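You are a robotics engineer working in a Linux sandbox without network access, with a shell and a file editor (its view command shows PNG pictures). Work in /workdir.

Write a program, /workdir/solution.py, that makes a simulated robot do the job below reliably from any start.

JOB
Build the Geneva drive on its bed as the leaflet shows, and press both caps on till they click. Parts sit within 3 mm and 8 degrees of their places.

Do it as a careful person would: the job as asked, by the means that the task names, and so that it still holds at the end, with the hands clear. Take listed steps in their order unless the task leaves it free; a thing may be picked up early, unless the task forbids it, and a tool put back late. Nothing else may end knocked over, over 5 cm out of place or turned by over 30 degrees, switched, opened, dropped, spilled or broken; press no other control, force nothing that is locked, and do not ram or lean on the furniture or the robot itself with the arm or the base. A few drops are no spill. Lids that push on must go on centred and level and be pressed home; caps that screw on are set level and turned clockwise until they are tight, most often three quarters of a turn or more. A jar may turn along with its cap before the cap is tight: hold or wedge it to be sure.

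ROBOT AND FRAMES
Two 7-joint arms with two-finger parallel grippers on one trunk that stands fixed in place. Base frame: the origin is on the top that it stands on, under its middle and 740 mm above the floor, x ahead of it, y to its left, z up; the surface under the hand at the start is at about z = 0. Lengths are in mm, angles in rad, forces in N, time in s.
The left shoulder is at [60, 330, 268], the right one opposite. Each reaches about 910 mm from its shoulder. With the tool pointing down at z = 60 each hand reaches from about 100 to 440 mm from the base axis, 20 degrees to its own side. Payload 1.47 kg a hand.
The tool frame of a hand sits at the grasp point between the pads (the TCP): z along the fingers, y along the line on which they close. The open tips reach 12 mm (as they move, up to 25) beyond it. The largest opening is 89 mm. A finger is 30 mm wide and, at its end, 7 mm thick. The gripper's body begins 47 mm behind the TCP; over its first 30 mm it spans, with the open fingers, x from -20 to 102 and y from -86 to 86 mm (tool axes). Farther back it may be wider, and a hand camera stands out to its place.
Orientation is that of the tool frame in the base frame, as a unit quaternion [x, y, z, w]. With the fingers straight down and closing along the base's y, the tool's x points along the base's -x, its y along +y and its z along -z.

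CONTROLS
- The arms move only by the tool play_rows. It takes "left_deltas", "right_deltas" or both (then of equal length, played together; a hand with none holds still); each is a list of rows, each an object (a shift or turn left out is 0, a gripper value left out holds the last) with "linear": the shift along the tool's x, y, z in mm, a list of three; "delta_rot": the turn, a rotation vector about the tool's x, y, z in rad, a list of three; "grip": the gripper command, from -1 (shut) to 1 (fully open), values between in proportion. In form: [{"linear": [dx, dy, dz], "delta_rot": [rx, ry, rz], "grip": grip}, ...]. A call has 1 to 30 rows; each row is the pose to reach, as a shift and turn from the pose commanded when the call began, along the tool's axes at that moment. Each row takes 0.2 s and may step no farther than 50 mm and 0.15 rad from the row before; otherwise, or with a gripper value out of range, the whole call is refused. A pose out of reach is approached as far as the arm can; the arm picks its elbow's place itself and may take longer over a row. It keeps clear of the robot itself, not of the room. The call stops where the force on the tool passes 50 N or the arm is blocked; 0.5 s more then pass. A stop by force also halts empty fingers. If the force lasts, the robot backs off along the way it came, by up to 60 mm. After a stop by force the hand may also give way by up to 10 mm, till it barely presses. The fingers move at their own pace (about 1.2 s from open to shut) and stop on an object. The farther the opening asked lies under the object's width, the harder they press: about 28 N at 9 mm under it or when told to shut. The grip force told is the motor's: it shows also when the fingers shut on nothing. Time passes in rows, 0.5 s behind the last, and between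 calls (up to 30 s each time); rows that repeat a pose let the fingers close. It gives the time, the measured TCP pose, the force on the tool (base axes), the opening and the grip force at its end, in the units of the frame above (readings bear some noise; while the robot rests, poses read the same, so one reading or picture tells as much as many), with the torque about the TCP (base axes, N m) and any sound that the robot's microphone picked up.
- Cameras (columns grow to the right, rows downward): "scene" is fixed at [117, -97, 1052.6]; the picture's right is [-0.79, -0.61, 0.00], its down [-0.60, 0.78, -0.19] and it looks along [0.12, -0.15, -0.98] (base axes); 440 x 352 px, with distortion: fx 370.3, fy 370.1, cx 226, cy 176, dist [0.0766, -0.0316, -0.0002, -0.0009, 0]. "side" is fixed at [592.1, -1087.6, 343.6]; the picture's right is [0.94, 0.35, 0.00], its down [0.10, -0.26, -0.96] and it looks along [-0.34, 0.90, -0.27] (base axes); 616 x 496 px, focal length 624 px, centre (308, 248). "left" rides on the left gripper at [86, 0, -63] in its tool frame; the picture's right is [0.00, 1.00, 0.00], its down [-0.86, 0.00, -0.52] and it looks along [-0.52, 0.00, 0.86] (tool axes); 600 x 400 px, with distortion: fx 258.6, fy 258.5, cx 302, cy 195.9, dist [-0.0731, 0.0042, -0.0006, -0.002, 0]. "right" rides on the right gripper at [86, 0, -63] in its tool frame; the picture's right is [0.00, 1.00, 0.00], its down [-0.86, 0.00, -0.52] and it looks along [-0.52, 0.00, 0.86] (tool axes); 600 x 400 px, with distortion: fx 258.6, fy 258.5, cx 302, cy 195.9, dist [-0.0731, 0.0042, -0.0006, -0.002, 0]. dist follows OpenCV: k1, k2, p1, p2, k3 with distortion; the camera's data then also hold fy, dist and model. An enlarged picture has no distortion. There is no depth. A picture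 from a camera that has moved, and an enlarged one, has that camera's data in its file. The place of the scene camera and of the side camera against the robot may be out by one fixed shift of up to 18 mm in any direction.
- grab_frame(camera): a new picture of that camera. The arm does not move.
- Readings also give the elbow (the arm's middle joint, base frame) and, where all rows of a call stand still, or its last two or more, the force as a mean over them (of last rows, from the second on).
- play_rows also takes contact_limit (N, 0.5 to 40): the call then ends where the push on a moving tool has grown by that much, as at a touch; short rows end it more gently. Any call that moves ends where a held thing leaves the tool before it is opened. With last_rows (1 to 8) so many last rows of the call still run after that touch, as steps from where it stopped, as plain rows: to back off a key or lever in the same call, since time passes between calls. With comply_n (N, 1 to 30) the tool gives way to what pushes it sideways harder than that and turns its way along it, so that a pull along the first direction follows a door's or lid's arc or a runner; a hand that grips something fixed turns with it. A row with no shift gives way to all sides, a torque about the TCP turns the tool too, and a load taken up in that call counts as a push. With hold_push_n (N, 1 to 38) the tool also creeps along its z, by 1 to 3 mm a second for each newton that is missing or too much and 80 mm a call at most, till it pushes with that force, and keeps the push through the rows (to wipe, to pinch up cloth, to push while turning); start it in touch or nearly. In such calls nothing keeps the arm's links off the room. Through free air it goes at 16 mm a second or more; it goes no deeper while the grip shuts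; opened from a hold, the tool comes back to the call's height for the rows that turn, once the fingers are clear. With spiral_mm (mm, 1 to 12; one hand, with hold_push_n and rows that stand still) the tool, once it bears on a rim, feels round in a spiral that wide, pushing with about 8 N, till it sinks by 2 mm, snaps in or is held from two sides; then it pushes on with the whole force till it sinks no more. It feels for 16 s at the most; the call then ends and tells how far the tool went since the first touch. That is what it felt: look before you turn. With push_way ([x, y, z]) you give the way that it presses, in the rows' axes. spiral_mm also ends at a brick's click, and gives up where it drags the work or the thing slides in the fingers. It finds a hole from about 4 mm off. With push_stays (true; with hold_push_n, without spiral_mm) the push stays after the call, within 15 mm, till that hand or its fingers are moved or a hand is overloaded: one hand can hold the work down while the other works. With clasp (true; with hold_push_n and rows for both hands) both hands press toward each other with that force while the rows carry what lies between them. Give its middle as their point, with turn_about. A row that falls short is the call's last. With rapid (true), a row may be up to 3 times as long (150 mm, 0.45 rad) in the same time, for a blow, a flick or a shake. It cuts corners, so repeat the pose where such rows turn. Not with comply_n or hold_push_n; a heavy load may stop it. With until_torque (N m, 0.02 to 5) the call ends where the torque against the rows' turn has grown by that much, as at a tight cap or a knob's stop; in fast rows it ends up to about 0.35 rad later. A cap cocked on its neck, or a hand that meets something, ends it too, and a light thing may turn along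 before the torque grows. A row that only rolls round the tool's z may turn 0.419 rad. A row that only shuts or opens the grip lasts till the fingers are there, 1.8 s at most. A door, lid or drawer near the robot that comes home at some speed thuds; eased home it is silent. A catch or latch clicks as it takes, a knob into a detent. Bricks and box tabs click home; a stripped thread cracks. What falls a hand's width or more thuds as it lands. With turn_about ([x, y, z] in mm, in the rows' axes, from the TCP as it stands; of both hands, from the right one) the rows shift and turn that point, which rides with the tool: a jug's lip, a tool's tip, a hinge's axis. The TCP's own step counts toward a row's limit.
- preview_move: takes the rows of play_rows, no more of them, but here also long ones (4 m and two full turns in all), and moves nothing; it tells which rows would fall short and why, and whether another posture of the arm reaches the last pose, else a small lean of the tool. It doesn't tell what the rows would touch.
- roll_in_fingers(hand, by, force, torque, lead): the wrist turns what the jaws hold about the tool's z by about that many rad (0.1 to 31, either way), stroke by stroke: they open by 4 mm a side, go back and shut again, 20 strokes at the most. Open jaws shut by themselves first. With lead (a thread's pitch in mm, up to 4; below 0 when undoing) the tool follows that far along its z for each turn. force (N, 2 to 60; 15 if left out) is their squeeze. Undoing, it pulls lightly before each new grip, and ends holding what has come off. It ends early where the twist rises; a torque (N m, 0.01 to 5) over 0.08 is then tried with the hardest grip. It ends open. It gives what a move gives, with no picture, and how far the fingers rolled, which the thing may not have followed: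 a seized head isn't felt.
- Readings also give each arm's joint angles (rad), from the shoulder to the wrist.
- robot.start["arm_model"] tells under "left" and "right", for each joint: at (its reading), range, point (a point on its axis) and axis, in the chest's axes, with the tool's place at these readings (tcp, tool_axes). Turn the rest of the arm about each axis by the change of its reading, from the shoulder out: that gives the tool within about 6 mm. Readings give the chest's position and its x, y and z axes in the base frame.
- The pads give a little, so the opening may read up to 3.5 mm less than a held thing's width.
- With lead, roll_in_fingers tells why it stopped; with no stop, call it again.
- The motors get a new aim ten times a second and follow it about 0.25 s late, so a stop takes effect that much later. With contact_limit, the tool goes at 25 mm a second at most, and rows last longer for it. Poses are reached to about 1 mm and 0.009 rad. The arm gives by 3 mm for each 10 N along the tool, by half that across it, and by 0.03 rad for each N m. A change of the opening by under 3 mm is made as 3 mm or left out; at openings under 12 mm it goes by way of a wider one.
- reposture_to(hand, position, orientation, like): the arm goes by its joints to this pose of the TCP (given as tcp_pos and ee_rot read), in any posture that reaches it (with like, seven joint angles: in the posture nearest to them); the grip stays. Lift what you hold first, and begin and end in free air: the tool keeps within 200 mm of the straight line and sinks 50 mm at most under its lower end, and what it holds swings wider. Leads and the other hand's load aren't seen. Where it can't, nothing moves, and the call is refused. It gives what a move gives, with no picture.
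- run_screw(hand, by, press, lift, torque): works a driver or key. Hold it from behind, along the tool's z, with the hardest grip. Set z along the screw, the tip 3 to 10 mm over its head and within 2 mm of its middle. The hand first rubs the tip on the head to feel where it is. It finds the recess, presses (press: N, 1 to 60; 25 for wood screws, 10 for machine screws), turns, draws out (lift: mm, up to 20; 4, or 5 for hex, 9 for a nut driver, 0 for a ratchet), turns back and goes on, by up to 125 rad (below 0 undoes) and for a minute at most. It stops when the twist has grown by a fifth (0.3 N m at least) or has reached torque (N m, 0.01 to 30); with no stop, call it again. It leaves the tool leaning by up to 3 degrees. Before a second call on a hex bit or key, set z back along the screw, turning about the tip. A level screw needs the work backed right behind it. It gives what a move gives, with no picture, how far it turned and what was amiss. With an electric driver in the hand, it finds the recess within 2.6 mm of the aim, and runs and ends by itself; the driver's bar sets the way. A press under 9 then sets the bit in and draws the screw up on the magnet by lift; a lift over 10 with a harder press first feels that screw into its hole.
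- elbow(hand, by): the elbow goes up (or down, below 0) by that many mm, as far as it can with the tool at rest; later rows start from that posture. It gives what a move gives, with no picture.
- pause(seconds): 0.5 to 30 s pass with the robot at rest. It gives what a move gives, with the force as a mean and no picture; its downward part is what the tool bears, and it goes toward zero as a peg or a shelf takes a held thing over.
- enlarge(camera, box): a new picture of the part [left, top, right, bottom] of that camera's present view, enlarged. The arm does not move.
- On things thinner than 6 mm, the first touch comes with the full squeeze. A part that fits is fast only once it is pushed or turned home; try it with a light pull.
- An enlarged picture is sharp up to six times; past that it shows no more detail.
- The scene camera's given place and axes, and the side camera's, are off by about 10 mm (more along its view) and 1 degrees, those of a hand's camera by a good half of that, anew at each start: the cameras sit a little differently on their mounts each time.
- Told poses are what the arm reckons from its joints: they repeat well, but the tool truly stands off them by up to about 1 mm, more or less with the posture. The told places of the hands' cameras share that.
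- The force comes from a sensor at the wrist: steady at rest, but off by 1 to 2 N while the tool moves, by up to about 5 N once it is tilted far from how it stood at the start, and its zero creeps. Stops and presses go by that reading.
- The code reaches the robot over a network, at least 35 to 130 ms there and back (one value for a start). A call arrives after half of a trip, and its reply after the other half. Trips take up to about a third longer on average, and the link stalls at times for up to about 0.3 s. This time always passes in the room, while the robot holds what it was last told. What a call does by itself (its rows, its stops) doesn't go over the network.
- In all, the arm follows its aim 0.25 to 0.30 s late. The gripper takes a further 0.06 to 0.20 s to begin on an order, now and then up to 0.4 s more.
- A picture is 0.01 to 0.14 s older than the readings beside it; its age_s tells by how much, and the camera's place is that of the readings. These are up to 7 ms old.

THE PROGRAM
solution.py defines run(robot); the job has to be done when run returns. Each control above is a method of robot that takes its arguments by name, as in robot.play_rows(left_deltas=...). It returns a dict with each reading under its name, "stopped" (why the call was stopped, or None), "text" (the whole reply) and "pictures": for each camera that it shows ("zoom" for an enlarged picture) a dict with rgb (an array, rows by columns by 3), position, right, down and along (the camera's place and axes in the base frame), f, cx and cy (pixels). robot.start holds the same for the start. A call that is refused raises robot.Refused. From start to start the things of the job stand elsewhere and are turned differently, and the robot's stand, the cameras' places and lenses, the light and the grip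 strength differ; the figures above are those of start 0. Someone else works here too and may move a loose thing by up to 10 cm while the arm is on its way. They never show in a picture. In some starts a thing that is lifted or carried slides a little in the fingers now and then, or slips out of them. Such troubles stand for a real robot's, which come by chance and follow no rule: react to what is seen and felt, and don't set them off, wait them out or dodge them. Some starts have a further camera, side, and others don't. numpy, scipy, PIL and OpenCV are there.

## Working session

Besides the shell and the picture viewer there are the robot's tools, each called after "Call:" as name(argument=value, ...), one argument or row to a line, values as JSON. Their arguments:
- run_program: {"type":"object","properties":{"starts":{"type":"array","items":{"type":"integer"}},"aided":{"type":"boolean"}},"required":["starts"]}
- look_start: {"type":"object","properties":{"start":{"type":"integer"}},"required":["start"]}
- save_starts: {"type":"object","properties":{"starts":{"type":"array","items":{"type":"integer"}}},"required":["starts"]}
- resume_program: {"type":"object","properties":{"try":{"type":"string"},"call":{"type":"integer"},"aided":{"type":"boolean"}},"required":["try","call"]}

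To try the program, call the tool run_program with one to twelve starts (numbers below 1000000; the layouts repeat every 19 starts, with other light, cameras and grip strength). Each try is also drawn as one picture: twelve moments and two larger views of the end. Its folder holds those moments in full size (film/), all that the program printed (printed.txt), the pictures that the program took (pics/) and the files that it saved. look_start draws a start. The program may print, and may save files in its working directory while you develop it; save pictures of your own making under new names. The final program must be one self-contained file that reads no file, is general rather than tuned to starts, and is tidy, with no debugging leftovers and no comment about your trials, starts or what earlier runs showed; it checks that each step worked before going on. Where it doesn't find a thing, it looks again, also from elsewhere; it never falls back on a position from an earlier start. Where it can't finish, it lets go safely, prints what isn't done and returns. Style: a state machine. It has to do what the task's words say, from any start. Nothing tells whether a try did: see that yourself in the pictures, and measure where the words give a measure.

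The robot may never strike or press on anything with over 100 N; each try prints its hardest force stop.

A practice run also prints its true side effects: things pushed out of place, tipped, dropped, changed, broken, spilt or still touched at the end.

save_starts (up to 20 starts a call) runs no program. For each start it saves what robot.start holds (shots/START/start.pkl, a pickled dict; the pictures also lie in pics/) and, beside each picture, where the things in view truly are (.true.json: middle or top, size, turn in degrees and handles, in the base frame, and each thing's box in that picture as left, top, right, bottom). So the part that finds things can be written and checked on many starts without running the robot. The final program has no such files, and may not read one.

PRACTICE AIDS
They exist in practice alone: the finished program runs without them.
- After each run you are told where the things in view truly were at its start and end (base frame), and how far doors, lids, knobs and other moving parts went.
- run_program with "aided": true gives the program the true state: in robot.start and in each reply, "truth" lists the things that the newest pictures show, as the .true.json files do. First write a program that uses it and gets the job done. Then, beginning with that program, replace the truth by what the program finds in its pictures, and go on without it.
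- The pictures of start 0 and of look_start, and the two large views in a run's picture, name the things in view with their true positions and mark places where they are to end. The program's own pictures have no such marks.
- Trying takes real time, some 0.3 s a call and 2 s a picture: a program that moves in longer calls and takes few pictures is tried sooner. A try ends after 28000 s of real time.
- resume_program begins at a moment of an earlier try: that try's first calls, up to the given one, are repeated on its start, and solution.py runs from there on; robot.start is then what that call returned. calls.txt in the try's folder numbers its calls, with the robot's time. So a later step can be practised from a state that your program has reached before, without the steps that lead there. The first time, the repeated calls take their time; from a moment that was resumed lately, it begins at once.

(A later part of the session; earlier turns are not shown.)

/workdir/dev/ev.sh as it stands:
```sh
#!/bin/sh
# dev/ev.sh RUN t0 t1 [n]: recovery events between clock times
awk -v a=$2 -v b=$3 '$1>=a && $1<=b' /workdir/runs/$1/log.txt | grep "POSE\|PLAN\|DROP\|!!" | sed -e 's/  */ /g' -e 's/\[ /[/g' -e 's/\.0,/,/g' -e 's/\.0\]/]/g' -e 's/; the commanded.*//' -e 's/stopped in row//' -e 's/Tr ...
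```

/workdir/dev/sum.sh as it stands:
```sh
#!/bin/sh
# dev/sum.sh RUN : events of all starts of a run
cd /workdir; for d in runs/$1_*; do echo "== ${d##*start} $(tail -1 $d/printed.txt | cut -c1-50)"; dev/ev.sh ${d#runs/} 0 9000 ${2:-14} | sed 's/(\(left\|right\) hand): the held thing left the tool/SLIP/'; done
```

Call:
run_program(
  starts=[305,310,315,318],
  aided=true,
)

```text
start 305: the program ran to its end; ended at 2287 s after 1738 calls; force stops 0; side effects: none; picture: runs/049_start305/film.png
truly, at the start (base frame, mm): drive bed middle [370.0, -357.0, 38.0], turned 49.0 degrees; short collar middle [56.0, -104.0, 4.0], turned 52.0 degrees; tall collar middle [559.0, -546.0, 9.0], turned -110.0 degrees; crank wheel middle [280.0, -97.0, 22.0], turned 94.0 degrees; pin roller middle [224.0, -314.0, 5.0], turned 168.0 degrees; star wheel middle [620.0, -367.0, 17.0], turned 125.0 degrees; crank handle middle [307.0, -226.0, 20.0], turned -29.0 degrees; index dial middle [404.0, -557.0, 5.0], turned -57.0 degrees; dial pointer middle [326.0, 17.0, 34.0], turned -40.0 degrees; post cap middle [504.0, -475.0, 8.0], turned 97.0 degrees; post cap middle [444.0, -458.0, 8.0], turned -12.0 degrees; leaflet middle [534.0, 46.0, 133.0], turned -48.0 degrees; pointer block middle [325.0, 18.0, 11.0], turned -40.0 degrees
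truly, at the end (base frame, mm): drive bed middle [354.0, -265.0, 38.0], turned 60.0 degrees; short collar middle [332.0, -274.0, 19.0], turned 19.0 degrees; tall collar middle [498.0, -553.0, 9.0], turned -91.0 degrees; crank wheel middle [174.0, 0.0, 22.0], turned 157.0 degrees; pin roller middle [119.0, -166.0, 5.0], turned -168.0 degrees; star wheel middle [605.0, -355.0, 17.0], turned 127.0 degrees; crank handle middle [618.0, -487.0, 20.0], turned -27.0 degrees; index dial middle [403.0, -587.0, 5.0], turned -52.0 degrees; dial pointer middle [267.0, -106.0, 34.0], turned -27.0 degrees; post cap middle [110.0, -121.0, 8.0], turned 160.0 degrees; post cap middle [453.0, -472.0, 8.0], turned -28.0 degrees
new: bed354,-265 coll130,183 coll498,-553 whee174,0 roll119,-166 whee605,-355 hand618,-487 dial403,-587 poin326,17 cap110,-121 cap453,-472
Not fitted: short collar, tall collar, crank wheel, roller, star wheel, handle, dial, pointer, cap, cap

start 310: the program ran to its end; ended at 1110 s after 840 calls; force stops 0; side effects: none; picture: runs/049_start310/film.png
truly, at the start (base frame, mm): drive bed middle [244.0, -219.0, 38.0], turned -134.0 degrees; short collar middle [407.0, -116.0, 4.0], turned 63.0 degrees; tall collar middle [369.0, -81.0, 9.0], turned 114.0 degrees; crank wheel middle [176.0, 81.0, 22.0], turned -144.0 degrees; pin roller middle [253.0, -62.0, 5.0], turned 45.0 degrees; star wheel middle [508.0, -319.0, 17.0], turned 52.0 degrees; crank handle middle [102.0, -110.0, 20.0], turned 147.0 degrees; index dial middle [332.0, -428.0, 5.0], turned 52.0 degrees; dial pointer middle [318.0, -16.0, 34.0], turned -40.0 degrees; post cap middle [455.0, -527.0, 8.0], turned 133.0 degrees; post cap middle [458.0, -93.0,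 8.0], turned 44.0 degrees; leaflet middle [592.0, 1.0, 133.0], turned -47.0 degrees; pointer block middle [317.0, -15.0, 11.0], turned -40.0 degrees
truly, at the end (base frame, mm): drive bed middle [298.0, -247.0, 38.0], turned -129.0 degrees; short collar middle [330.0, -207.0, 19.0], turned 111.0 degrees; tall collar middle [286.0, -261.0, 24.0], turned 146.0 degrees; crank wheel middle [331.0, -207.0, 45.0], turned 50.0 degrees; pin roller middle [353.0, -180.0, 36.0], turned 64.0 degrees; star wheel middle [286.0, -261.0, 49.0], turned 51.0 degrees; crank handle middle [339.0, -196.0, 76.0], turned 50.0 degrees; index dial middle [287.0, -261.0, 61.0], turned 51.0 degrees; dial pointer middle [254.0, -301.0, 41.0], turned -129.0 degrees; post cap middle [286.0, -261.0, 74.0], turned -122.0 degrees; post cap middle [330.0, -207.0, 74.0], turned 116.0 degrees
new: bed298,-247 coll261,146 coll527,-548 whee-52,-246 roll578,-448 whee163,22 hand158,161 dial517,-391 poin318,-16 cap463,-142 cap438,-555
The Geneva drive is built.

start 315: the program ran to its end; ended at 1129 s after 816 calls; force stops 0; side effects: none; picture: runs/049_start315/film.png
truly, at the start (base frame, mm): drive bed middle [583.0, 37.0, 38.0], turned 90.0 degrees; short collar middle [423.0, -135.0, 4.0], turned 56.0 degrees; tall collar middle [726.0, 30.0, 9.0], turned 136.0 degrees; crank wheel middle [271.0, 122.0, 22.0], turned 167.0 degrees; pin roller middle [169.0, -94.0, 5.0], turned 60.0 degrees; star wheel middle [848.0, -32.0, 17.0], turned -142.0 degrees; crank handle middle [370.0, -32.0, 20.0], turned 142.0 degrees; index dial middle [491.0, -125.0, 5.0], turned 153.0 degrees; dial pointer middle [410.0, 107.0, 34.0], turned 29.0 degrees; post cap middle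 [736.0, -154.0, 8.0], turned -3.0 degrees; post cap middle [474.0, -16.0, 8.0], turned -66.0 degrees; pointer block middle [409.0, 106.0, 11.0], turned 29.0 degrees; leaflet middle [612.0, 282.0, 133.0], turned -5.0 degrees
truly, at the end (base frame, mm): drive bed middle [587.0, 3.0, 38.0], turned 89.0 degrees; short collar middle [586.0, -49.0, 19.0], turned 36.0 degrees; tall collar middle [587.0, 21.0, 24.0], turned -167.0 degrees; crank wheel middle [586.0, -49.0, 45.0], turned -91.0 degrees; pin roller middle [586.0, -84.0, 36.0], turned 52.0 degrees; star wheel middle [587.0, 21.0, 49.0], turned 149.0 degrees; crank handle middle [587.0, -62.0, 76.0], turned -91.0 degrees; index dial middle [587.0, 21.0, 61.0], turned 149.0 degrees; dial pointer middle [588.0, 72.0, 40.0], turned 89.0 degrees; post cap middle [586.0, -49.0, 74.0], turned 79.0 degrees; post cap middle [587.0, 21.0, 74.0], turned -62.0 degrees
new: bed587,3 coll224,-55 coll308,-119 whee83,151 roll329,159 whee860,14 hand375,-146 dial322,66 poin410,107 cap821,-256 cap450,-43
The Geneva drive is built.

start 318: the program ran to its end; ended at 1217 s after 929 calls; force stops 0; side effects: none; picture: runs/049_start318/film.png
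truly, at the start (base frame, mm): drive bed middle [330.0, -370.0, 38.0], turned 120.0 degrees; short collar middle [266.0, 134.0, 4.0], turned -169.0 degrees; tall collar middle [561.0, -151.0, 9.0], turned 132.0 degrees; crank wheel middle [-40.0, -214.0, 22.0], turned -51.0 degrees; pin roller middle [326.0, -20.0, 5.0], turned 95.0 degrees; star wheel middle [505.0, -270.0, 17.0], turned -52.0 degrees; crank handle middle [111.0, -17.0, 20.0], turned 168.0 degrees; index dial middle [409.0, -45.0, 5.0], turned 119.0 degrees; dial pointer middle [212.0, 60.0, 33.0], turned -65.0 degrees; post cap middle [261.0, -166.0, 8.0], turned -128.0 degrees; post cap middle [478.0, -449.0, 8.0], turned 127.0 degrees; leaflet middle [518.0, 98.0, 133.0], turned -48.0 degrees; pointer block middle [212.0, 61.0, 11.0], turned -65.0 degrees
truly, at the end (base frame, mm): drive bed middle [345.0, -388.0, 38.0], turned 119.0 degrees; short collar middle [371.0, -433.0, 19.0], turned 39.0 degrees; tall collar middle [336.0, -372.0, 24.0], turned -150.0 degrees; crank wheel middle [371.0, -433.0, 45.0], turned -62.0 degrees; pin roller middle [388.0, -464.0, 36.0], turned -33.0 degrees; star wheel middle [336.0, -372.0, 49.0], turned -61.0 degrees; crank handle middle [378.0, -446.0, 76.0], turned -62.0 degrees; index dial middle [336.0, -372.0, 61.0], turned 59.0 degrees; dial pointer middle [311.0, -327.0, 41.0], turned 119.0 degrees; post cap middle [371.0, -434.0, 74.0], turned -93.0 degrees; post cap middle [337.0, -372.0, 74.0], turned 76.0 degrees
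new: bed345,-388 coll290,155 coll447,-164 whee247,-88 roll102,-184 whee535,-329 hand79,110 dial424,-43 poin212,60 cap150,-15 cap440,-348
The Geneva drive is built.
```

```bash
cd /workdir; dev/sum.sh 049 22 | cut -c1-150; grep -h PRESSTILT runs/049_*/log.txt
```

```text
== 305 Not fitted: short collar, tall collar, crank wheel
 148 #117 POSE24 tall collar 0.83 at [523 -595 8.5] tilt 0 true [([524, -596, 9], 0)]
 211 #155 !!  9 SLIP
 233 #176 POSE33 crank wheel 0.72 at [67 -199 21.5] tilt 0 true [([67, -200, 22], 0)]
 472 #342 !! SHUFFLED
 546 #406 !!  1 SLIP
 582 #428 !! the arm fell short
 616 #457 POSE75 short collar 0.75 at [138 180 4. ] tilt 0 true [([139, 181, 4], 0)]
 644 #473 !!  8 SLIP
 662 #488 POSE80 short collar 0.32 at [325 -316 42.7] tilt 90 true [([332, -274, 19], 0)]
 780 #587 !! it is nowhere to be seen
 822 #614 POSE93 short collar 0.40 at [325 -315 57.2] tilt 89 true [([332, -274, 19], 0)]
 906 #684 POSE102 short collar 0.39 at [303 6 13.3] tilt 81 true [([332, -274, 19], 0)]
 991 #756 POSE111 short collar 0.42 at [292 45 13.2] tilt 85 true [([332, -274, 19], 0)]
1164 #886 POSE124 short collar 0.59 at [281 13 13.2] tilt 85 true [([332, -274, 19], 0)]
1164 #886 PLAN None
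1164 #886 PLAN None
1212 #905 POSE128 short collar 0.48 at [296 5 19.1] tilt 89 true [([332, -274, 19], 0)]
1353 #1013 POSE138 short collar 0.64 at [378 426. 49.5] tilt 84 true [([332, -274, 19], 0)]
1494 #1121 !! the arm fell short
1577 #1194 POSE156 short collar 0.36 at [238 -124 13.4] tilt 79 true [([332, -274, 19], 0)]
1657 #1255 POSE164 short collar 0.29 at [284 -118 28.3] tilt 89 true [([332, -274, 19], 0)]
1739 #1320 POSE172 short collar 0.36 at [286 -109 33.6] tilt 76 true [([332, -274, 19], 0)]
== 310 The Geneva drive is built.
 279 #209 POSE38 handle 0.55 at [108 -46 20. ] tilt 0 true [([108, -47, 20], 0)]
 381 #270 POSE46 handle 0.72 at [108 -46 20. ] tilt 0 true [([108, -47, 20], 0)]
 547 #377 !! SHUFFLED
 883 #661 !!  3 SLIP
 905 #682 POSE137 dial 0.74 at [458 -337. 5. ] tilt 0 true [([459, -337, 5], 0)]
== 315 The Geneva drive is built.
 242 #171 !! the arm fell short
 414 #300 !! there is no place to set it down
 419 #302 !! there is no place to set it down
 487 #340 !! SHUFFLED
 718 #520 PLAN None
== 318 The Geneva drive is built.
 294 #221 !!  8 SLIP
 316 #242 POSE41 dial 0.80 at [323 -28. 5. ] tilt 0 true [([324, -27, 5], 0)]
 395 #297 !!  6 SLIP
 417 #318 POSE53 cap 0.75 at [498. -399 7.5] tilt 180 true [([516, -414, 8], 0), ([498, -399, 8], 180)]
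 475 #361 POSE60 cap 0.80 at [432 -371 7.5] tilt 0 true [([433, -371, 8], 0), ([438, -340, 10], 90)]
 540 #400 POSE66 cap 0.79 at [438 -341 9.9] tilt 90 true [([150, -15, 8], 0), ([438, -340, 10], 90)]
 592 #441 POSE73 cap 0.79 at [433 -342 7.5] tilt 0 true [([150, -15, 8], 0), ([434, -342, 8], 0)]
 651 #477 !! SHUFFLED
 770 #575 !! it is not in the hand
 790 #595 POSE105 tall collar 0.78 at [429. -238 8.5] tilt 0 true [([429, -238, 9], 0)]
1041.2 #786   PRESSTILT 21
1084.1 #819   PRESSTILT 21
1054.7 #762   PRESSTILT 32
1096.3 #794   PRESSTILT 32
1150.3 #877   PRESSTILT 21
1191.8 #909   PRESSTILT 21
```

```bash
cd /workdir; ls; wc -l src/*
```

```text
__pycache__
build.sh
dbuild.sh
dev
final_046.py
inv.py
mont.py
pics
runs
sbuild.sh
shots
sol.py
solution.py
src
src_021
src_023
src_028
src_033
src_034
src_035
src_036
src_041
src_042
src_046
start0
v
    20 src/00_head.py
   206 src/10_shapes.py
    45 src/15_parts.py
    75 src/17_kinds.py
    62 src/20_vision.py
    84 src/22_fit.py
    39 src/24_camera.py
   116 src/26_find.py
   117 src/30_arm.py
   126 src/32_move.py
   375 src/40_bench.py
   103 src/45_pilot.py
   222 src/50_look.py
   457 src/60_build.py
  2047 total
run 023 (aided, forced drops; starts 19,21,23,25,29,33,35,37): 0/8; collars symmetric not handled, forearm hit table at tilt 1.1
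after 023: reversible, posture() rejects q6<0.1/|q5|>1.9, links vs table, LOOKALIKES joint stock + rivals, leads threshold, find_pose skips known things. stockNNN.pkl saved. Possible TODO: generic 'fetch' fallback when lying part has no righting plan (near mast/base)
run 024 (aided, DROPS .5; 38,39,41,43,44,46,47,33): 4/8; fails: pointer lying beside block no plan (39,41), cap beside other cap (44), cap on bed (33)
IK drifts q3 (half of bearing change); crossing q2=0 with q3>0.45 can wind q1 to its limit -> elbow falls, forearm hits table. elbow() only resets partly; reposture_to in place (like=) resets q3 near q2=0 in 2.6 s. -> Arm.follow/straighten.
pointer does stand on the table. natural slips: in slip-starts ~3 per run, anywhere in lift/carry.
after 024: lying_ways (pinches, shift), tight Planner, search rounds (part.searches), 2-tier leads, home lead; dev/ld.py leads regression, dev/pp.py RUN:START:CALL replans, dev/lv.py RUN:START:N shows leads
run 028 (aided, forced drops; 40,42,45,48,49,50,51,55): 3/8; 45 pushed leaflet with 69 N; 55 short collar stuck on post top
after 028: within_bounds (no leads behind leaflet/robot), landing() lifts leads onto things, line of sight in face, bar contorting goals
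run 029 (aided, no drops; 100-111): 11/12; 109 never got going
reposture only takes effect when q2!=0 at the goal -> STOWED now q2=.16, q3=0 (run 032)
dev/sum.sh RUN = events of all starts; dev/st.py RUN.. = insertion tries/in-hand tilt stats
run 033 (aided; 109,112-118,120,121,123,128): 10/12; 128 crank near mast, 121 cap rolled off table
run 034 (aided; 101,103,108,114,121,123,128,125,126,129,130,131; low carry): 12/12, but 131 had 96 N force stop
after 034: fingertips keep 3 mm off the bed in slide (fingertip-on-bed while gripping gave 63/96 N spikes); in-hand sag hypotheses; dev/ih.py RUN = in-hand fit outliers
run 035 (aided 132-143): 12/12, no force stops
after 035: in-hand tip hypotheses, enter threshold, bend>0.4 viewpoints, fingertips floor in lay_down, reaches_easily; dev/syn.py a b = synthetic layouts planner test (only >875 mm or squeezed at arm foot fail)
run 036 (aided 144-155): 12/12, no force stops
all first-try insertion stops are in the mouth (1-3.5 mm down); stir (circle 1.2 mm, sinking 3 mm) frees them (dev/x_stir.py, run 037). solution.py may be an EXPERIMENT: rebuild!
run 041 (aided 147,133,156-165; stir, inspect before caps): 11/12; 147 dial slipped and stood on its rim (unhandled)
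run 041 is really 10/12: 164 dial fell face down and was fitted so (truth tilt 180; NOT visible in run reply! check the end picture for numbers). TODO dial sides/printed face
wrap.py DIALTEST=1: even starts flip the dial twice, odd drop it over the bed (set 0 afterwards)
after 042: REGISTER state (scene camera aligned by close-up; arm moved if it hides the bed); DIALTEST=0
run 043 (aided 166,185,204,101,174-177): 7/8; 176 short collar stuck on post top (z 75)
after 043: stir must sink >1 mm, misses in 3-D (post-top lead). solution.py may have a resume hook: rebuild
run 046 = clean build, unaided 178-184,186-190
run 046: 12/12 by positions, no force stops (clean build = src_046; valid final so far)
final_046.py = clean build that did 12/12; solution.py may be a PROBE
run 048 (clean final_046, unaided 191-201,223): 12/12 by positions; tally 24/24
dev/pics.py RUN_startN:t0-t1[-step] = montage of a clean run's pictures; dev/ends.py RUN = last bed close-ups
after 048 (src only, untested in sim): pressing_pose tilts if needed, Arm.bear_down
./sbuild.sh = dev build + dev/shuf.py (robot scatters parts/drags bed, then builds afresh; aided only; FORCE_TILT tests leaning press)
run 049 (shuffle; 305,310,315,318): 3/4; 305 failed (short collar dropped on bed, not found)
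```

```bash
cd /workdir; grep -n "LEADS\|EXAMINE\|examine" runs/049_start305/log.txt | head -40; ls runs/049_start305 | head -30
```

```text
94: 132.8 #105   LEADS21 tall collar last [ 558. -545.] 0.43[ 526. -602.] 0.32[ 614. -396.] 0.23[ 336. -237.] 0.17[ 302. -246.] 0.16[ 294. -231.] 0.14[ 357. -266.] 0.77[ 526. -602.] 1.10[ 524. -595.] 0.30[ 558. -545.] true [([524.0, -596.0, 9.0], 0)]
96: 132.8 #105 EXAMINE tall collar 
147: 218.9 #164   LEADS30 crank wheel last [  40. -190.] 0.50[  66. -188.] 0.18[-250. -210.] 0.17[-250. -340.] 0.12[ -12. -340.] 0.11[-210. -300.] 0.91[  66. -188.] 1.03[  67. -200.] 0.30[  40. -190.] true [([67.0, -200.0, 22.0], 0)]
149: 218.9 #164 EXAMINE crank wheel 
374: 558.9 #417   LEADS71 short collar last [142. 174.] 0.33[500.   6.] 0.31[134. 176.] 0.19[578. -78.] 0.16[802. 522.] 0.15[772. 550.] 0.14[240. 566.] 0.60[500.   6.] 0.57[134. 176.] 0.34[578. -78.] 0.29[802. 522.] 0.26[772. 550.] 0.22[830. 532.] 1.13[139. 181.] 0.30[142. 174.] true [([139.0, 181.0, 4.0], 0)]
376: 558.9 #417 EXAMINE short collar 
391: 582.0 #437 EXAMINE short collar 
429: 648.0 #475 EXAMINE short collar 
445: 676.9 #496   LEADS81 short collar last [ 328. -311.] 0.32[ 324. -277.] 0.50[ 328. -311.] true [([332.0, -274.0, 19.0], 0)]
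449: 682.0 #503   LEADS82 short collar last [ 328. -311.] 0.43[ 578. -336.] 0.33[ 337. -279.] 0.21[ 599. -467.] 0.15[ 559. -375.] 0.11[ 616. -492.] 0.09[ 629. -319.] 0.50[ 328. -311.] true [([332.0, -274.0, 19.0], 0)]
454: 690.2 #511   LEADS83 short collar last [ 328. -311.] 0.44[490.  96.] 0.38[486. 176.] 0.22[484. 208.] 0.21[ 336. -317.] 0.16[338. -33.] 0.16[484. 130.] 0.81[490.  96.] 0.69[486. 176.] 0.41[484. 208.] 0.28[484. 130.] 0.26[812. -16.] 0.14[792.   2.] 0.50[ 328. -311.] true [([332.0, -274.0, 19.0], 0)]
461: 699.5 #525   LEADS84 short collar last [ 328. -311.] 0.37[514. 208.] 0.28[ 331. -280.] 0.25[ 590. -351.] 0.23[ 640. -486.] 0.19[456. 108.] 0.19[534. -60.] 0.67[514. 208.] 0.35[456. 108.] 0.34[534. -60.] 0.25[438.  68.] 0.20[538. 182.] 0.13[502. 106.] 0.50[ 328. -311.] true [([332.0, -274.0, 19.0], 0)]
469: 716.1 #535   LEADS85 short collar last [ 328. -311.] 0.34[ 580. -350.] 0.26[ 596. -350.] 0.24[ 608. -491.] 0.23[ 579. -324.] 0.13[ 652. -350.] 0.13[ 634. -471.] 0.50[ 328. -311.] true [([332.0, -274.0, 19.0], 0)]
475: 723.3 #543   LEADS86 short collar last [ 328. -311.] 0.45[274.  40.] 0.40[590. -90.] 0.39[291.  61.] 0.29[ 638. -308.] 0.23[ 587. -295.] 0.23[ 484. -547.] 0.73[590. -90.] 0.22[1082. -274.] 0.17[1102. -292.] 0.50[ 328. -311.] true [([332.0, -274.0, 19.0], 0)]
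489: 749.7 #560   LEADS87 short collar last [ 328. -311.] 0.25[ 321. -270.] 0.13[694. 612.] 0.06[676. 126.] 0.05[658. 144.] 0.23[694. 612.] 0.11[676. 126.] 0.08[658. 144.] 0.50[ 328. -311.] true [([332.0, -274.0, 19.0], 0)]
495: 756.8 #568   LEADS88 short collar last [ 328. -311.] 0.43[484.  40.] 0.32[638. 192.] 0.30[246. 566.] 0.29[548. 172.] 0.27[264. 548.] 0.26[476. 102.] 0.78[484.  40.] 0.58[638. 192.] 0.54[548. 172.] 0.54[248. 564.] 0.47[266. 546.] 0.47[476. 102.] 0.50[ 328. -311.] true [([332.0, -274.0, 19.0], 0)]
502: 767.0 #577   LEADS89 short collar last [ 328. -311.] 0.35[724. 614.] 0.29[460. 352.] 0.29[442. 370.] 0.28[416. 396.] 0.28[262. 550.] 0.26[364. 446.] 0.64[724. 614.] 0.54[460. 352.] 0.52[442. 370.] 0.52[416. 396.] 0.51[262. 550.] 0.47[364. 446.] 0.50[ 328. -311.] true [([332.0, -274.0, 19.0], 0)]
510: 780.4 #587   LEADS90 short collar last [ 328. -311.] 0.44[328. -19.] 0.40[279.  23.] 0.36[532.  92.] 0.35[304.   2.] 0.32[520.  42.] 0.31[1058.  310.] 0.66[532.  92.] 0.59[520.  42.] 0.53[348. 470.] 0.49[252. 568.] 0.49[272. 546.] 0.49[604. -44.] 0.50[ 328. -311.] true [([332.0, -274.0, 19.0], 0)]
517: 783.7 #588 EXAMINE short collar 
545: 838.4 #622   LEADS94 short collar last [ 328. -311.] 0.32[ 327. -267.] 0.50[ 328. -311.] true [([332.0, -274.0, 19.0], 0)]
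549: 843.6 #629   LEADS95 short collar last [ 328. -311.] 0.39[ 579. -334.] 0.32[ 328. -282.] 0.19[ 599. -467.] 0.18[ 559. -375.] 0.12[ 591. -369.] 0.11[ 617. -491.] 0.50[ 328. -311.] true [([332.0, -274.0, 19.0], 0)]
554: 852.0 #637   LEADS96 short collar last [ 328. -311.] 0.43[494.  92.] 0.39[486. 172.] 0.23[484. 206.] 0.18[480. 112.] 0.15[818. -24.] 0.15[ 337. -318.] 0.77[494.  92.] 0.70[486. 172.] 0.41[484. 206.] 0.33[480. 112.] 0.28[818. -24.] 0.18[798.  -6.] 0.50[ 328. -311.] true [([332.0, -274.0, 19.0], 0)]
561: 861.4 #651   LEADS97 short collar last [ 328. -311.] 0.36[514. 208.] 0.28[ 337. -274.] 0.26[ 590. -353.] 0.24[ 640. -486.] 0.20[456. 108.] 0.18[536. -58.] 0.66[514. 208.] 0.36[456. 108.] 0.32[536. -58.] 0.25[438.  68.] 0.22[538. 182.] 0.14[502. 106.] 0.50[ 328. -311.] true [([332.0, -274.0, 19.0], 0)]
570: 879.2 #662   LEADS98 short collar last [ 328. -311.] 0.34[ 584. -355.] 0.25[ 605. -486.] 0.18[ 575. -325.] 0.16[ 602. -347.] 0.15[ 614. -338.] 0.14[ 634. -471.] 0.50[ 328. -311.] true [([332.0, -274.0, 19.0], 0)]
576: 885.6 #670   LEADS99 short collar last [ 328. -311.] 0.45[274.  40.] 0.44[291.  61.] 0.40[590. -90.] 0.30[ 638. -308.] 0.19[ 484. -547.] 0.15[ 596. -290.] 0.73[590. -90.] 0.23[1102. -294.] 0.10[1086. -276.] 0.50[ 328. -311.] true [([332.0, -274.0, 19.0], 0)]
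578: 885.6 #670 EXAMINE short collar 
597: 924.0 #694   LEADS103 short collar last [ 328. -311.] 0.32[ 324. -277.] 0.50[ 328. -311.] true [([332.0, -274.0, 19.0], 0)]
601: 929.2 #701   LEADS104 short collar last [ 328. -311.] 0.45[ 578. -336.] 0.32[ 328. -282.] 0.22[ 599. -467.] 0.16[ 557. -377.] 0.14[ 616. -490.] 0.09[ 600. -350.] 0.50[ 328. -311.] true [([332.0, -274.0, 19.0], 0)]
606: 937.5 #709   LEADS105 short collar last [ 328. -311.] 0.42[494.  94.] 0.37[486. 176.] 0.22[484. 208.] 0.16[810. -14.] 0.14[332. -30.] 0.14[480. 114.] 0.77[494.  94.] 0.67[486. 176.] 0.39[484. 208.] 0.29[810. -14.] 0.25[480. 114.] 0.19[830. -36.] 0.50[ 328. -311.] true [([332.0, -274.0, 19.0], 0)]
613: 946.6 #723   LEADS106 short collar last [ 328. -311.] 0.36[514. 208.] 0.28[ 331. -280.] 0.25[ 590. -349.] 0.24[ 640. -486.] 0.20[456. 108.] 0.18[534. -60.] 0.66[514. 208.] 0.36[456. 108.] 0.33[534. -60.] 0.24[438.  68.] 0.22[538. 182.] 0.14[502. 106.] 0.50[ 328. -311.] true [([332.0, -274.0, 19.0], 0)]
622: 964.2 #734   LEADS107 short collar last [ 328. -311.] 0.30[ 580. -347.] 0.29[ 609. -491.] 0.22[ 579. -324.] 0.21[ 595. -350.] 0.17[ 632. -483.] 0.17[ 616. -338.] 0.50[ 328. -311.] true [([332.0, -274.0, 19.0], 0)]
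628: 971.6 #742   LEADS108 short collar last [ 328. -311.] 0.44[276.  42.] 0.44[291.  61.] 0.41[590. -90.] 0.24[ 637. -308.] 0.22[ 629. -321.] 0.21[ 602. -293.] 0.75[590. -90.] 0.18[1082. -274.] 0.18[1104. -296.] 0.50[ 328. -311.] true [([332.0, -274.0, 19.0], 0)]
630: 971.6 #742 EXAMINE short collar 
649:1010.7 #766   LEADS112 short collar last [ 328. -311.] 0.30[ 325. -279.] 0.05[ 458. -458.] 0.50[ 328. -311.] true [([332.0, -274.0, 19.0], 0)]
653:1016.1 #773   LEADS113 short collar last [ 328. -311.] 0.42[ 578. -336.] 0.33[ 328. -270.] 0.20[ 599. -467.] 0.19[ 612. -490.] 0.17[ 557. -377.] 0.09[ 627. -329.] 0.50[ 328. -311.] true [([332.0, -274.0, 19.0], 0)]
658:1024.5 #781   LEADS114 short collar last [ 328. -311.] 0.46[492.  96.] 0.38[486. 176.] 0.23[482. 202.] 0.14[ 335. -317.] 0.14[810. -16.] 0.13[ 594. -469.] 0.84[492.  96.] 0.68[486. 176.] 0.42[482. 202.] 0.25[810. -16.] 0.20[832. -36.] 0.20[484. 128.] 0.50[ 328. -311.] true [([332.0, -274.0, 19.0], 0)]
665:1033.8 #795   LEADS115 short collar last [ 328. -311.] 0.36[514. 208.] 0.28[ 331. -280.] 0.24[ 590. -351.] 0.23[ 640. -486.] 0.20[456. 108.] 0.18[534. -60.] 0.65[514. 208.] 0.36[456. 108.] 0.33[534. -60.] 0.24[438.  68.] 0.20[538. 182.] 0.14[502. 106.] 0.50[ 328. -311.] true [([332.0, -274.0, 19.0], 0)]
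674:1051.6 #806   LEADS116 short collar last [ 328. -311.] 0.39[ 584. -356.] 0.29[ 605. -486.] 0.19[ 596. -349.] 0.19[ 575. -322.] 0.17[ 615. -338.] 0.15[282.  43.] 0.50[ 328. -311.] true [([332.0, -274.0, 19.0], 0)]
680:1058.8 #814   LEADS117 short collar last [ 328. -311.] 0.45[276.  44.] 0.43[590. -90.] 0.43[293.  61.] 0.26[ 627. -318.] 0.23[ 585. -297.] 0.22[ 485. -547.] 0.78[590. -90.] 0.19[1084. -276.] 0.50[ 328. -311.] true [([332.0, -274.0, 19.0], 0)]
694:1083.9 #831   LEADS118 short collar last [ 328. -311.] 0.23[ 322. -270.] 0.12[696. 612.] 0.21[696. 612.] 0.50[ 328. -311.] true [([332.0, -274.0, 19.0], 0)]
calls.txt
exam024.pkl
exam033.pkl
exam075.pkl
exam080.pkl
exam093.pkl
exam102.pkl
exam111.pkl
exam124.pkl
exam128.pkl
exam138.pkl
exam156.pkl
exam164.pkl
exam172.pkl
exam181.pkl
exam193.pkl
exam198.pkl
film
film.png
fit001.jpg
fit002.jpg
fit002.pkl
fit003.jpg
fit003.pkl
fit004.jpg
fit004.pkl
fit005.jpg
fit005.pkl
fit006.jpg
fit006.pkl
```

```bash
cd /workdir; cat src/50_look.py
```

```text
# ------------------------------------------------------------------ looking


def screens(bench, arm, thing):
    """What may hide a thing from an arm's camera."""
    near = [other for other in (bench.bed, bench.block, *bench.parts)
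            if other.known and other is not thing and norm(other.middle - thing.middle) < other.shape.radius + thing.shape.radius + 60]
    return [(fingers_shape(round(arm.opening)), arm.pose)] + [(other.shape, other.pose) for other in near]


def surroundings(shape, pose, reach):
    corners = apply(pose, shape.corners)
    return np.vstack([corners + step for step in reach * np.array([(1, 0, 0), (-1, 0, 0), (0, 1, 0), (0, -1, 0)])])


def weigh_range(view, shape, seen, expected, slack):
    """Moves a fitted pose along the line of sight toward the expected one, as a thing's size tells its range only roughly."""
    middle = apply(seen, shape.middle)
    ray, error = middle - view.eye, middle - apply(expected, shape.middle)
    weighed = ray / np.square(slack[:3])
    return shifted(seen, -ray * (weighed @ error) / (weighed @ ray + (shape.radius / 0.2) ** 2))


def upsets(view, middle, slack):
    """Shifts and turns to start a fit from: a held part may have sagged or tipped, another may be nearer or farther."""
    if slack == IN_HAND:
        return [np.r_[0, 0, -sag, tip * view.pose[:3, 0]] for sag, tip in product((0, 6, 12), (0, 0.25, -0.25, 0.5, -0.5))]
    return [np.r_[step * slack[2] * unit(view.eye - middle), 0, 0, 0] for step in (np.linspace(-1.8, 1.8, 5) if slack[2] > 3 else [0])]


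def figures_seen(view, pose):
    """Above zero if the upper face of a dial in this pose shows its figures, below if it is blank; zero if it faces away."""
    rings = np.array([arc(0, 0, radius, 0, TAU, 0.025) for radius in range(15, 22)])
    pixels = view.project(apply(pose, np.dstack([rings, np.full(rings.shape[:2], 10)])))
    tone = cv2.remap(view.tone, pixels.astype(np.float32), None, cv2.INTER_LINEAR).mean(2)
    strokes = np.minimum(np.roll(tone, 5, 1), np.roll(tone, -5, 1)) - tone > 0.2
    return (strokes.mean() - 0.015) * max(unit(view.eye - pose[:3, 3]) @ pose[:3, 2] - 0.15, 0)


def match(view, kind, pose, others, reach, turn, slack=RESTING):
    """The best fit of a thing within reach mm and turn rad of a pose, as (score, pose)."""
    shape, middle, turn = kind.shape, apply(pose, kind.shape.middle), min(turn, kind.period / 2)
    turns = np.linspace(-turn, turn, 2 * round(turn / 0.06) + 1) if turn > 0.03 else [0]

    def fitted(start):
        end = refine(view, shape, start, slack, others)
        return support(view, shape, end, others), end

    def merit(fit):
        return fit[0] - 0.06 * (norm(apply(fit[1], shape.middle) - middle) / max(reach, 2.5)) ** 2

    poses = [nudged(turned(pose, yaw), step, middle) for yaw in turns for step in upsets(view, middle, slack)]
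    starts = [start for _, start in sweep(view, shape, poses, reach, others, 55)[:3]]
    coarse = view.reduced(int(np.clip(shape.radius * view.scale(pose[:3, 3]) / 50, 1, 4)))
    starts += [refine(coarse, shape, start, slack, others) for start in starts[:2]]
    best = max(map(fitted, [pose, *starts]), key=merit)
    if len(turns) > 1 and kind is not BED_KIND:
        centred = frame(best[1][:3, 3], pose[:3, :3])
        starts = [turned(centred, yaw) for yaw in np.arange(-turn, turn, 0.03)]
        starts.sort(key=lambda start: -support(coarse, shape, start, others))
        best = max([best, *map(fitted, starts[:2])], key=merit)
    if kind is DIAL_KIND and figures_seen(view, best[1]) < 0:
        return 0.0, pose
    return best[0], weigh_range(view, shape, best[1], pose, slack)


def locate(bench, arm, thing, reach, turn=0.0, slack=RESTING):
    """Looks closely at a thing and corrects its pose; tells whether it is there."""
    view = arm.camera.close_up(surroundings(thing.shape, thing.pose, reach + 6))
    score, pose = match(view, thing.kind, thing.pose, screens(bench, arm, thing), reach, turn, slack)
    if score > 0.45:
        thing.put(pose, thing.carrier)
    return score > 0.45


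def leaning(down):
    """The least turn that makes a direction point down."""
    axis = np.cross(down, FOOT)
    return spin(np.arctan2(norm(axis), np.dot(down, FOOT)) * (unit(axis) if axis.any() else np.array([0, 1, 0])))


def closed_in(view, shape, pose):
    """A rough pose drawn to the edges in a view."""
    coarse = view.reduced(int(np.clip(shape.radius * view.scale(pose[:3, 3]) / 35, 1, 6)))
    for picture in (coarse, coarse, view):
        pose = refine(picture, shape, pose, TUMBLED)
    return pose


def guesses(view, kind, place, reach):
    """The likeliest poses of a part that lies anyhow near a place, as one view has them."""
    shape, pixel, level = kind.shape, view.project(place), max(place[2] - 10, 10)

    def swept(downs, floor, step, size):
        poses = []
        for down in downs:
            stance = shape.standing(leaning(down))
            x, y, _ = view.on_plane(pixel, floor + apply(stance, shape.middle)[2])[0]
            poses += [flat(x, y, floor, yaw) @ stance for yaw in (kind.turns(step) if down in (FOOT, TOP) else np.arange(0, TAU, step))]
        return [pose for _, pose in sweep(view, shape, poses, reach, (), size)]

    slants = [(np.sin(lean) * np.cos(way), np.sin(lean) * np.sin(way), -np.cos(lean))
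              for lean in np.arange(0.3, np.pi if kind.sides else 1, 0.35) for way in kind.turns(0.35 / np.sin(lean))]
    starts = [pose for down in (FOOT, *kind.sides) for rise in (-10, 8, 30) for pose in swept([down], level + rise, 0.1, 30)[:2]]
    poses = [closed_in(view, shape, pose) for pose in starts + swept(slants, level, 0.2, 16)[:50]]
    poses.sort(key=lambda pose: (0.4 - support(view, shape, pose)) * len(view.edges(shape, pose, 4)[0]))
    return [pose for k, pose in enumerate(poses) if all(abs(pose - other)[:3, 2].max() > 0.1 for other in poses[:k])][:5] + poses[1:3]


def triangulate(views, shape, poses):
    """One pose from those that several views give."""
    middles = np.array([apply(pose, shape.middle) for pose in poses])
    across = np.array([np.eye(3) - 0.99 * np.outer(ray, ray) for ray in unit(middles - [view.eye for view in views])])
    middle = np.linalg.solve(across.sum(0), np.einsum("kij,kj", across, middles))
    rotation = Rotation.from_matrix([pose[:3, :3] for pose in poses]).mean().as_matrix()
    return frame(middle - rotation @ shape.middle, rotation)


def find_pose(looks, kind, near, reach):
    """The best fit to several (view, screens) of a part that lies anyhow near a pose, as (score, pose)."""
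    shape, views, fits = kind.shape, [view for view, _ in looks], []
    for pose in [near] + [pose for view in views for pose in guesses(view, kind, apply(near, shape.middle), reach)]:
        pose = triangulate(views, shape, [closed_in(view, shape, sweep(view, shape, [pose], reach, (), 25)[0][1]) for view in views])
        for _ in range(2):
            seen = [refine(view, shape, pose, SETTLED, others) for view, others in looks]
            pose = triangulate(views, shape, seen)
        backed, shown, whole = np.sum([np.array([support(view, shape, at, others), 1, 0]) * len(view.edges(shape, at, 4, others)[0])
                                       + (0, 0, len(view.edges(shape, at, 4)[0])) for (view, others), at in zip(looks, seen)], axis=0)
        if all(norm(apply(pose, shape.middle) - apply(at, other.middle)) > 9 for other, at in looks[0][1]):
            fits.append((backed - 0.4 * max(shown, whole / 2), backed / max(shown, whole / 2, 1), pose))
    _, score, pose = max(fits, key=itemgetter(0), default=(0, 0, near))
    pose = max(pose @ kind.flips, key=lambda pose: pose[2, 2])
    if kind is DIAL_KIND:
        pose = max(pose, pose @ kind.turned_over, key=lambda pose: sum(figures_seen(view, pose) for view in views))
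    if abs(pose[2, 2]) > 0.997:
        pose = nudged(pose, np.r_[0, 0, 0, rotvec(leaning(-pose[:3, 2] * np.sign(pose[2, 2])))], apply(pose, shape.middle))
    return score, shifted(pose, (0, 0, -shape.lowest(pose) * (shape.lowest(pose) < 6)))


def chart_of(bench, view):
    """A wide picture's chart, without the robot."""
    chart = Chart(view, np.vstack([MAST] + [arm.balls(arm.joints) for arm in bench.arms]))
    for arm in bench.arms:
        for prism in fingers_shape(round(arm.opening)).prisms:
            chart.cover(Shape(prism), arm.pose)
    return chart


def leads(bench, view, part):
    """Where to look for a strayed part, as (strength, place): where a wide picture has its shape or colour, and where it fell."""
    chart, (inner, outer) = chart_of(bench, view), part.kind.spot
    kind = replace(part.kind, spot=(min(inner, 7) if part.kind.sides else inner, outer), rest=0)
    likeness = chart.likeness(kind.tint)
    if bench.leaflet.known:
        chart.cover(LEAFLET, bench.leaflet.pose @ LEAFLET_LEAN)
    pieces = [(prism, thing.pose) for thing in bench.things([bench.block] * (part.kind is POINTER_KIND)) for prism in thing.shape.prisms]
    for prism, pose in [piece for piece in pieces if chart.sample(likeness, apply(piece[1], piece[0].top_points(3))).mean() > 0.4]:
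        chart.cover(Shape(prism), pose)
    found = [(0.55 * strength, place) for strength, place in chart.spots(kind, likeness, 6)]
    for prism, pose in pieces:
        chart.cover(Shape(prism), pose)
    chart.cover_beyond()
    found += chart.spots(kind, likeness, 6)
    found += [(score + 0.3, apply(pose, part.shape.middle)) for score, pose in chart.candidates(part.kind) if score > 0.53]
    below = bench.landing(np.r_[part.last_place[:2], 10], np.r_[part.last_place[:2], 200])
    return [(strength, bench.landing(place, view.eye)) for strength, place in found] + [(0.5 if below[2] > 10 else 0.3, below)]


def take_stock(bench, view, wanted, doubt):
    """Searches a wide picture for the wanted things, and for loose ones that are no longer where they were."""
    chart = chart_of(bench, view)
    if not bench.leaflet.known or bench.leaflet.doubt > doubt + 4:
        score, pose = chart.leaflet()
        if score > 1.1:
            bench.leaflet.put(pose, doubt=doubt + 4)
    if bench.leaflet.known:
        chart.cover(LEAFLET, bench.leaflet.pose @ LEAFLET_LEAN)
    for thing in bench.things():
        if thing in wanted and chart.is_bare(thing.shape, thing.pose):
            thing.forget()
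        else:
            chart.cover(thing.shape, thing.pose)
    for kinds in SEARCH_ORDER:
        offers = [(score, thing, pose) for thing in wanted if thing.kind in kinds and not thing.known
                  for score, pose in chart.candidates(thing.kind) if score > 0.53]
        for _, thing, pose in sorted(offers, key=lambda offer: -offer[0]):
            middle = apply(pose, thing.shape.middle)
            if not thing.known and chart.sample(chart.seen, middle) and thing.misses(middle) < 2:
                thing.put(pose, doubt=doubt)
                chart.cover(thing.shape, pose)
                bench.ground.append(middle[:2])
                if thing.kind is POINTER_KIND and not thing.handled:
                    bench.block.put(shifted(pose, (0, 0, -thing.kind.rest)), doubt=doubt)
                    chart.cover(BLOCK, bench.block.pose)


def align_scene(bench, camera):
    """Corrects the scene camera's place by the bed, whose pose is known well; tells whether that worked."""
    view = camera.close_up(surroundings(BED, bench.bed.pose, 60))
    score, pose = match(view, BED_KIND, bench.bed.pose, (), 60, 0.06, (15, 15, 12, 0.015, 0.015, 0.03))
    if score > 0.55:
        camera.fix = camera.fix @ inv(view.pose) @ bench.bed.pose @ inv(pose) @ view.pose
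    return score > 0.55


def fit_mount(sightings, bed):
    """From pairs of a told camera place and the bed's pose before that camera: the camera's fix, the bed's pose, each misfit."""
    marks = np.vstack([np.c_[rectangle(200, 120), np.full(4, 15)], [(CRANK_POST, 0, 76), (STAR_POST, 0, 76)]])
    trust = np.r_[np.full(3, 0.2), np.full(3, 80), np.array([1, 1, 100]) / (0.7 + bed.doubt)]

    def unpack(figures):
        return frame(figures[:3], spin(figures[3:6])), bed.pose @ flat(figures[6], figures[7], 0, figures[8])

    def errors(figures):
        fix, place = unpack(figures)
        return np.array([apply(told @ fix @ seen, marks) - apply(place, marks) for told, seen in sightings])

    best = least_squares(lambda figures: np.r_[errors(figures).ravel(), figures * trust], np.zeros(9),
                         x_scale=[1, 1, 1, 0.005, 0.005, 0.005, 1, 1, 0.005]).x
    return *unpack(best), np.abs(errors(best)).max((1, 2))
```

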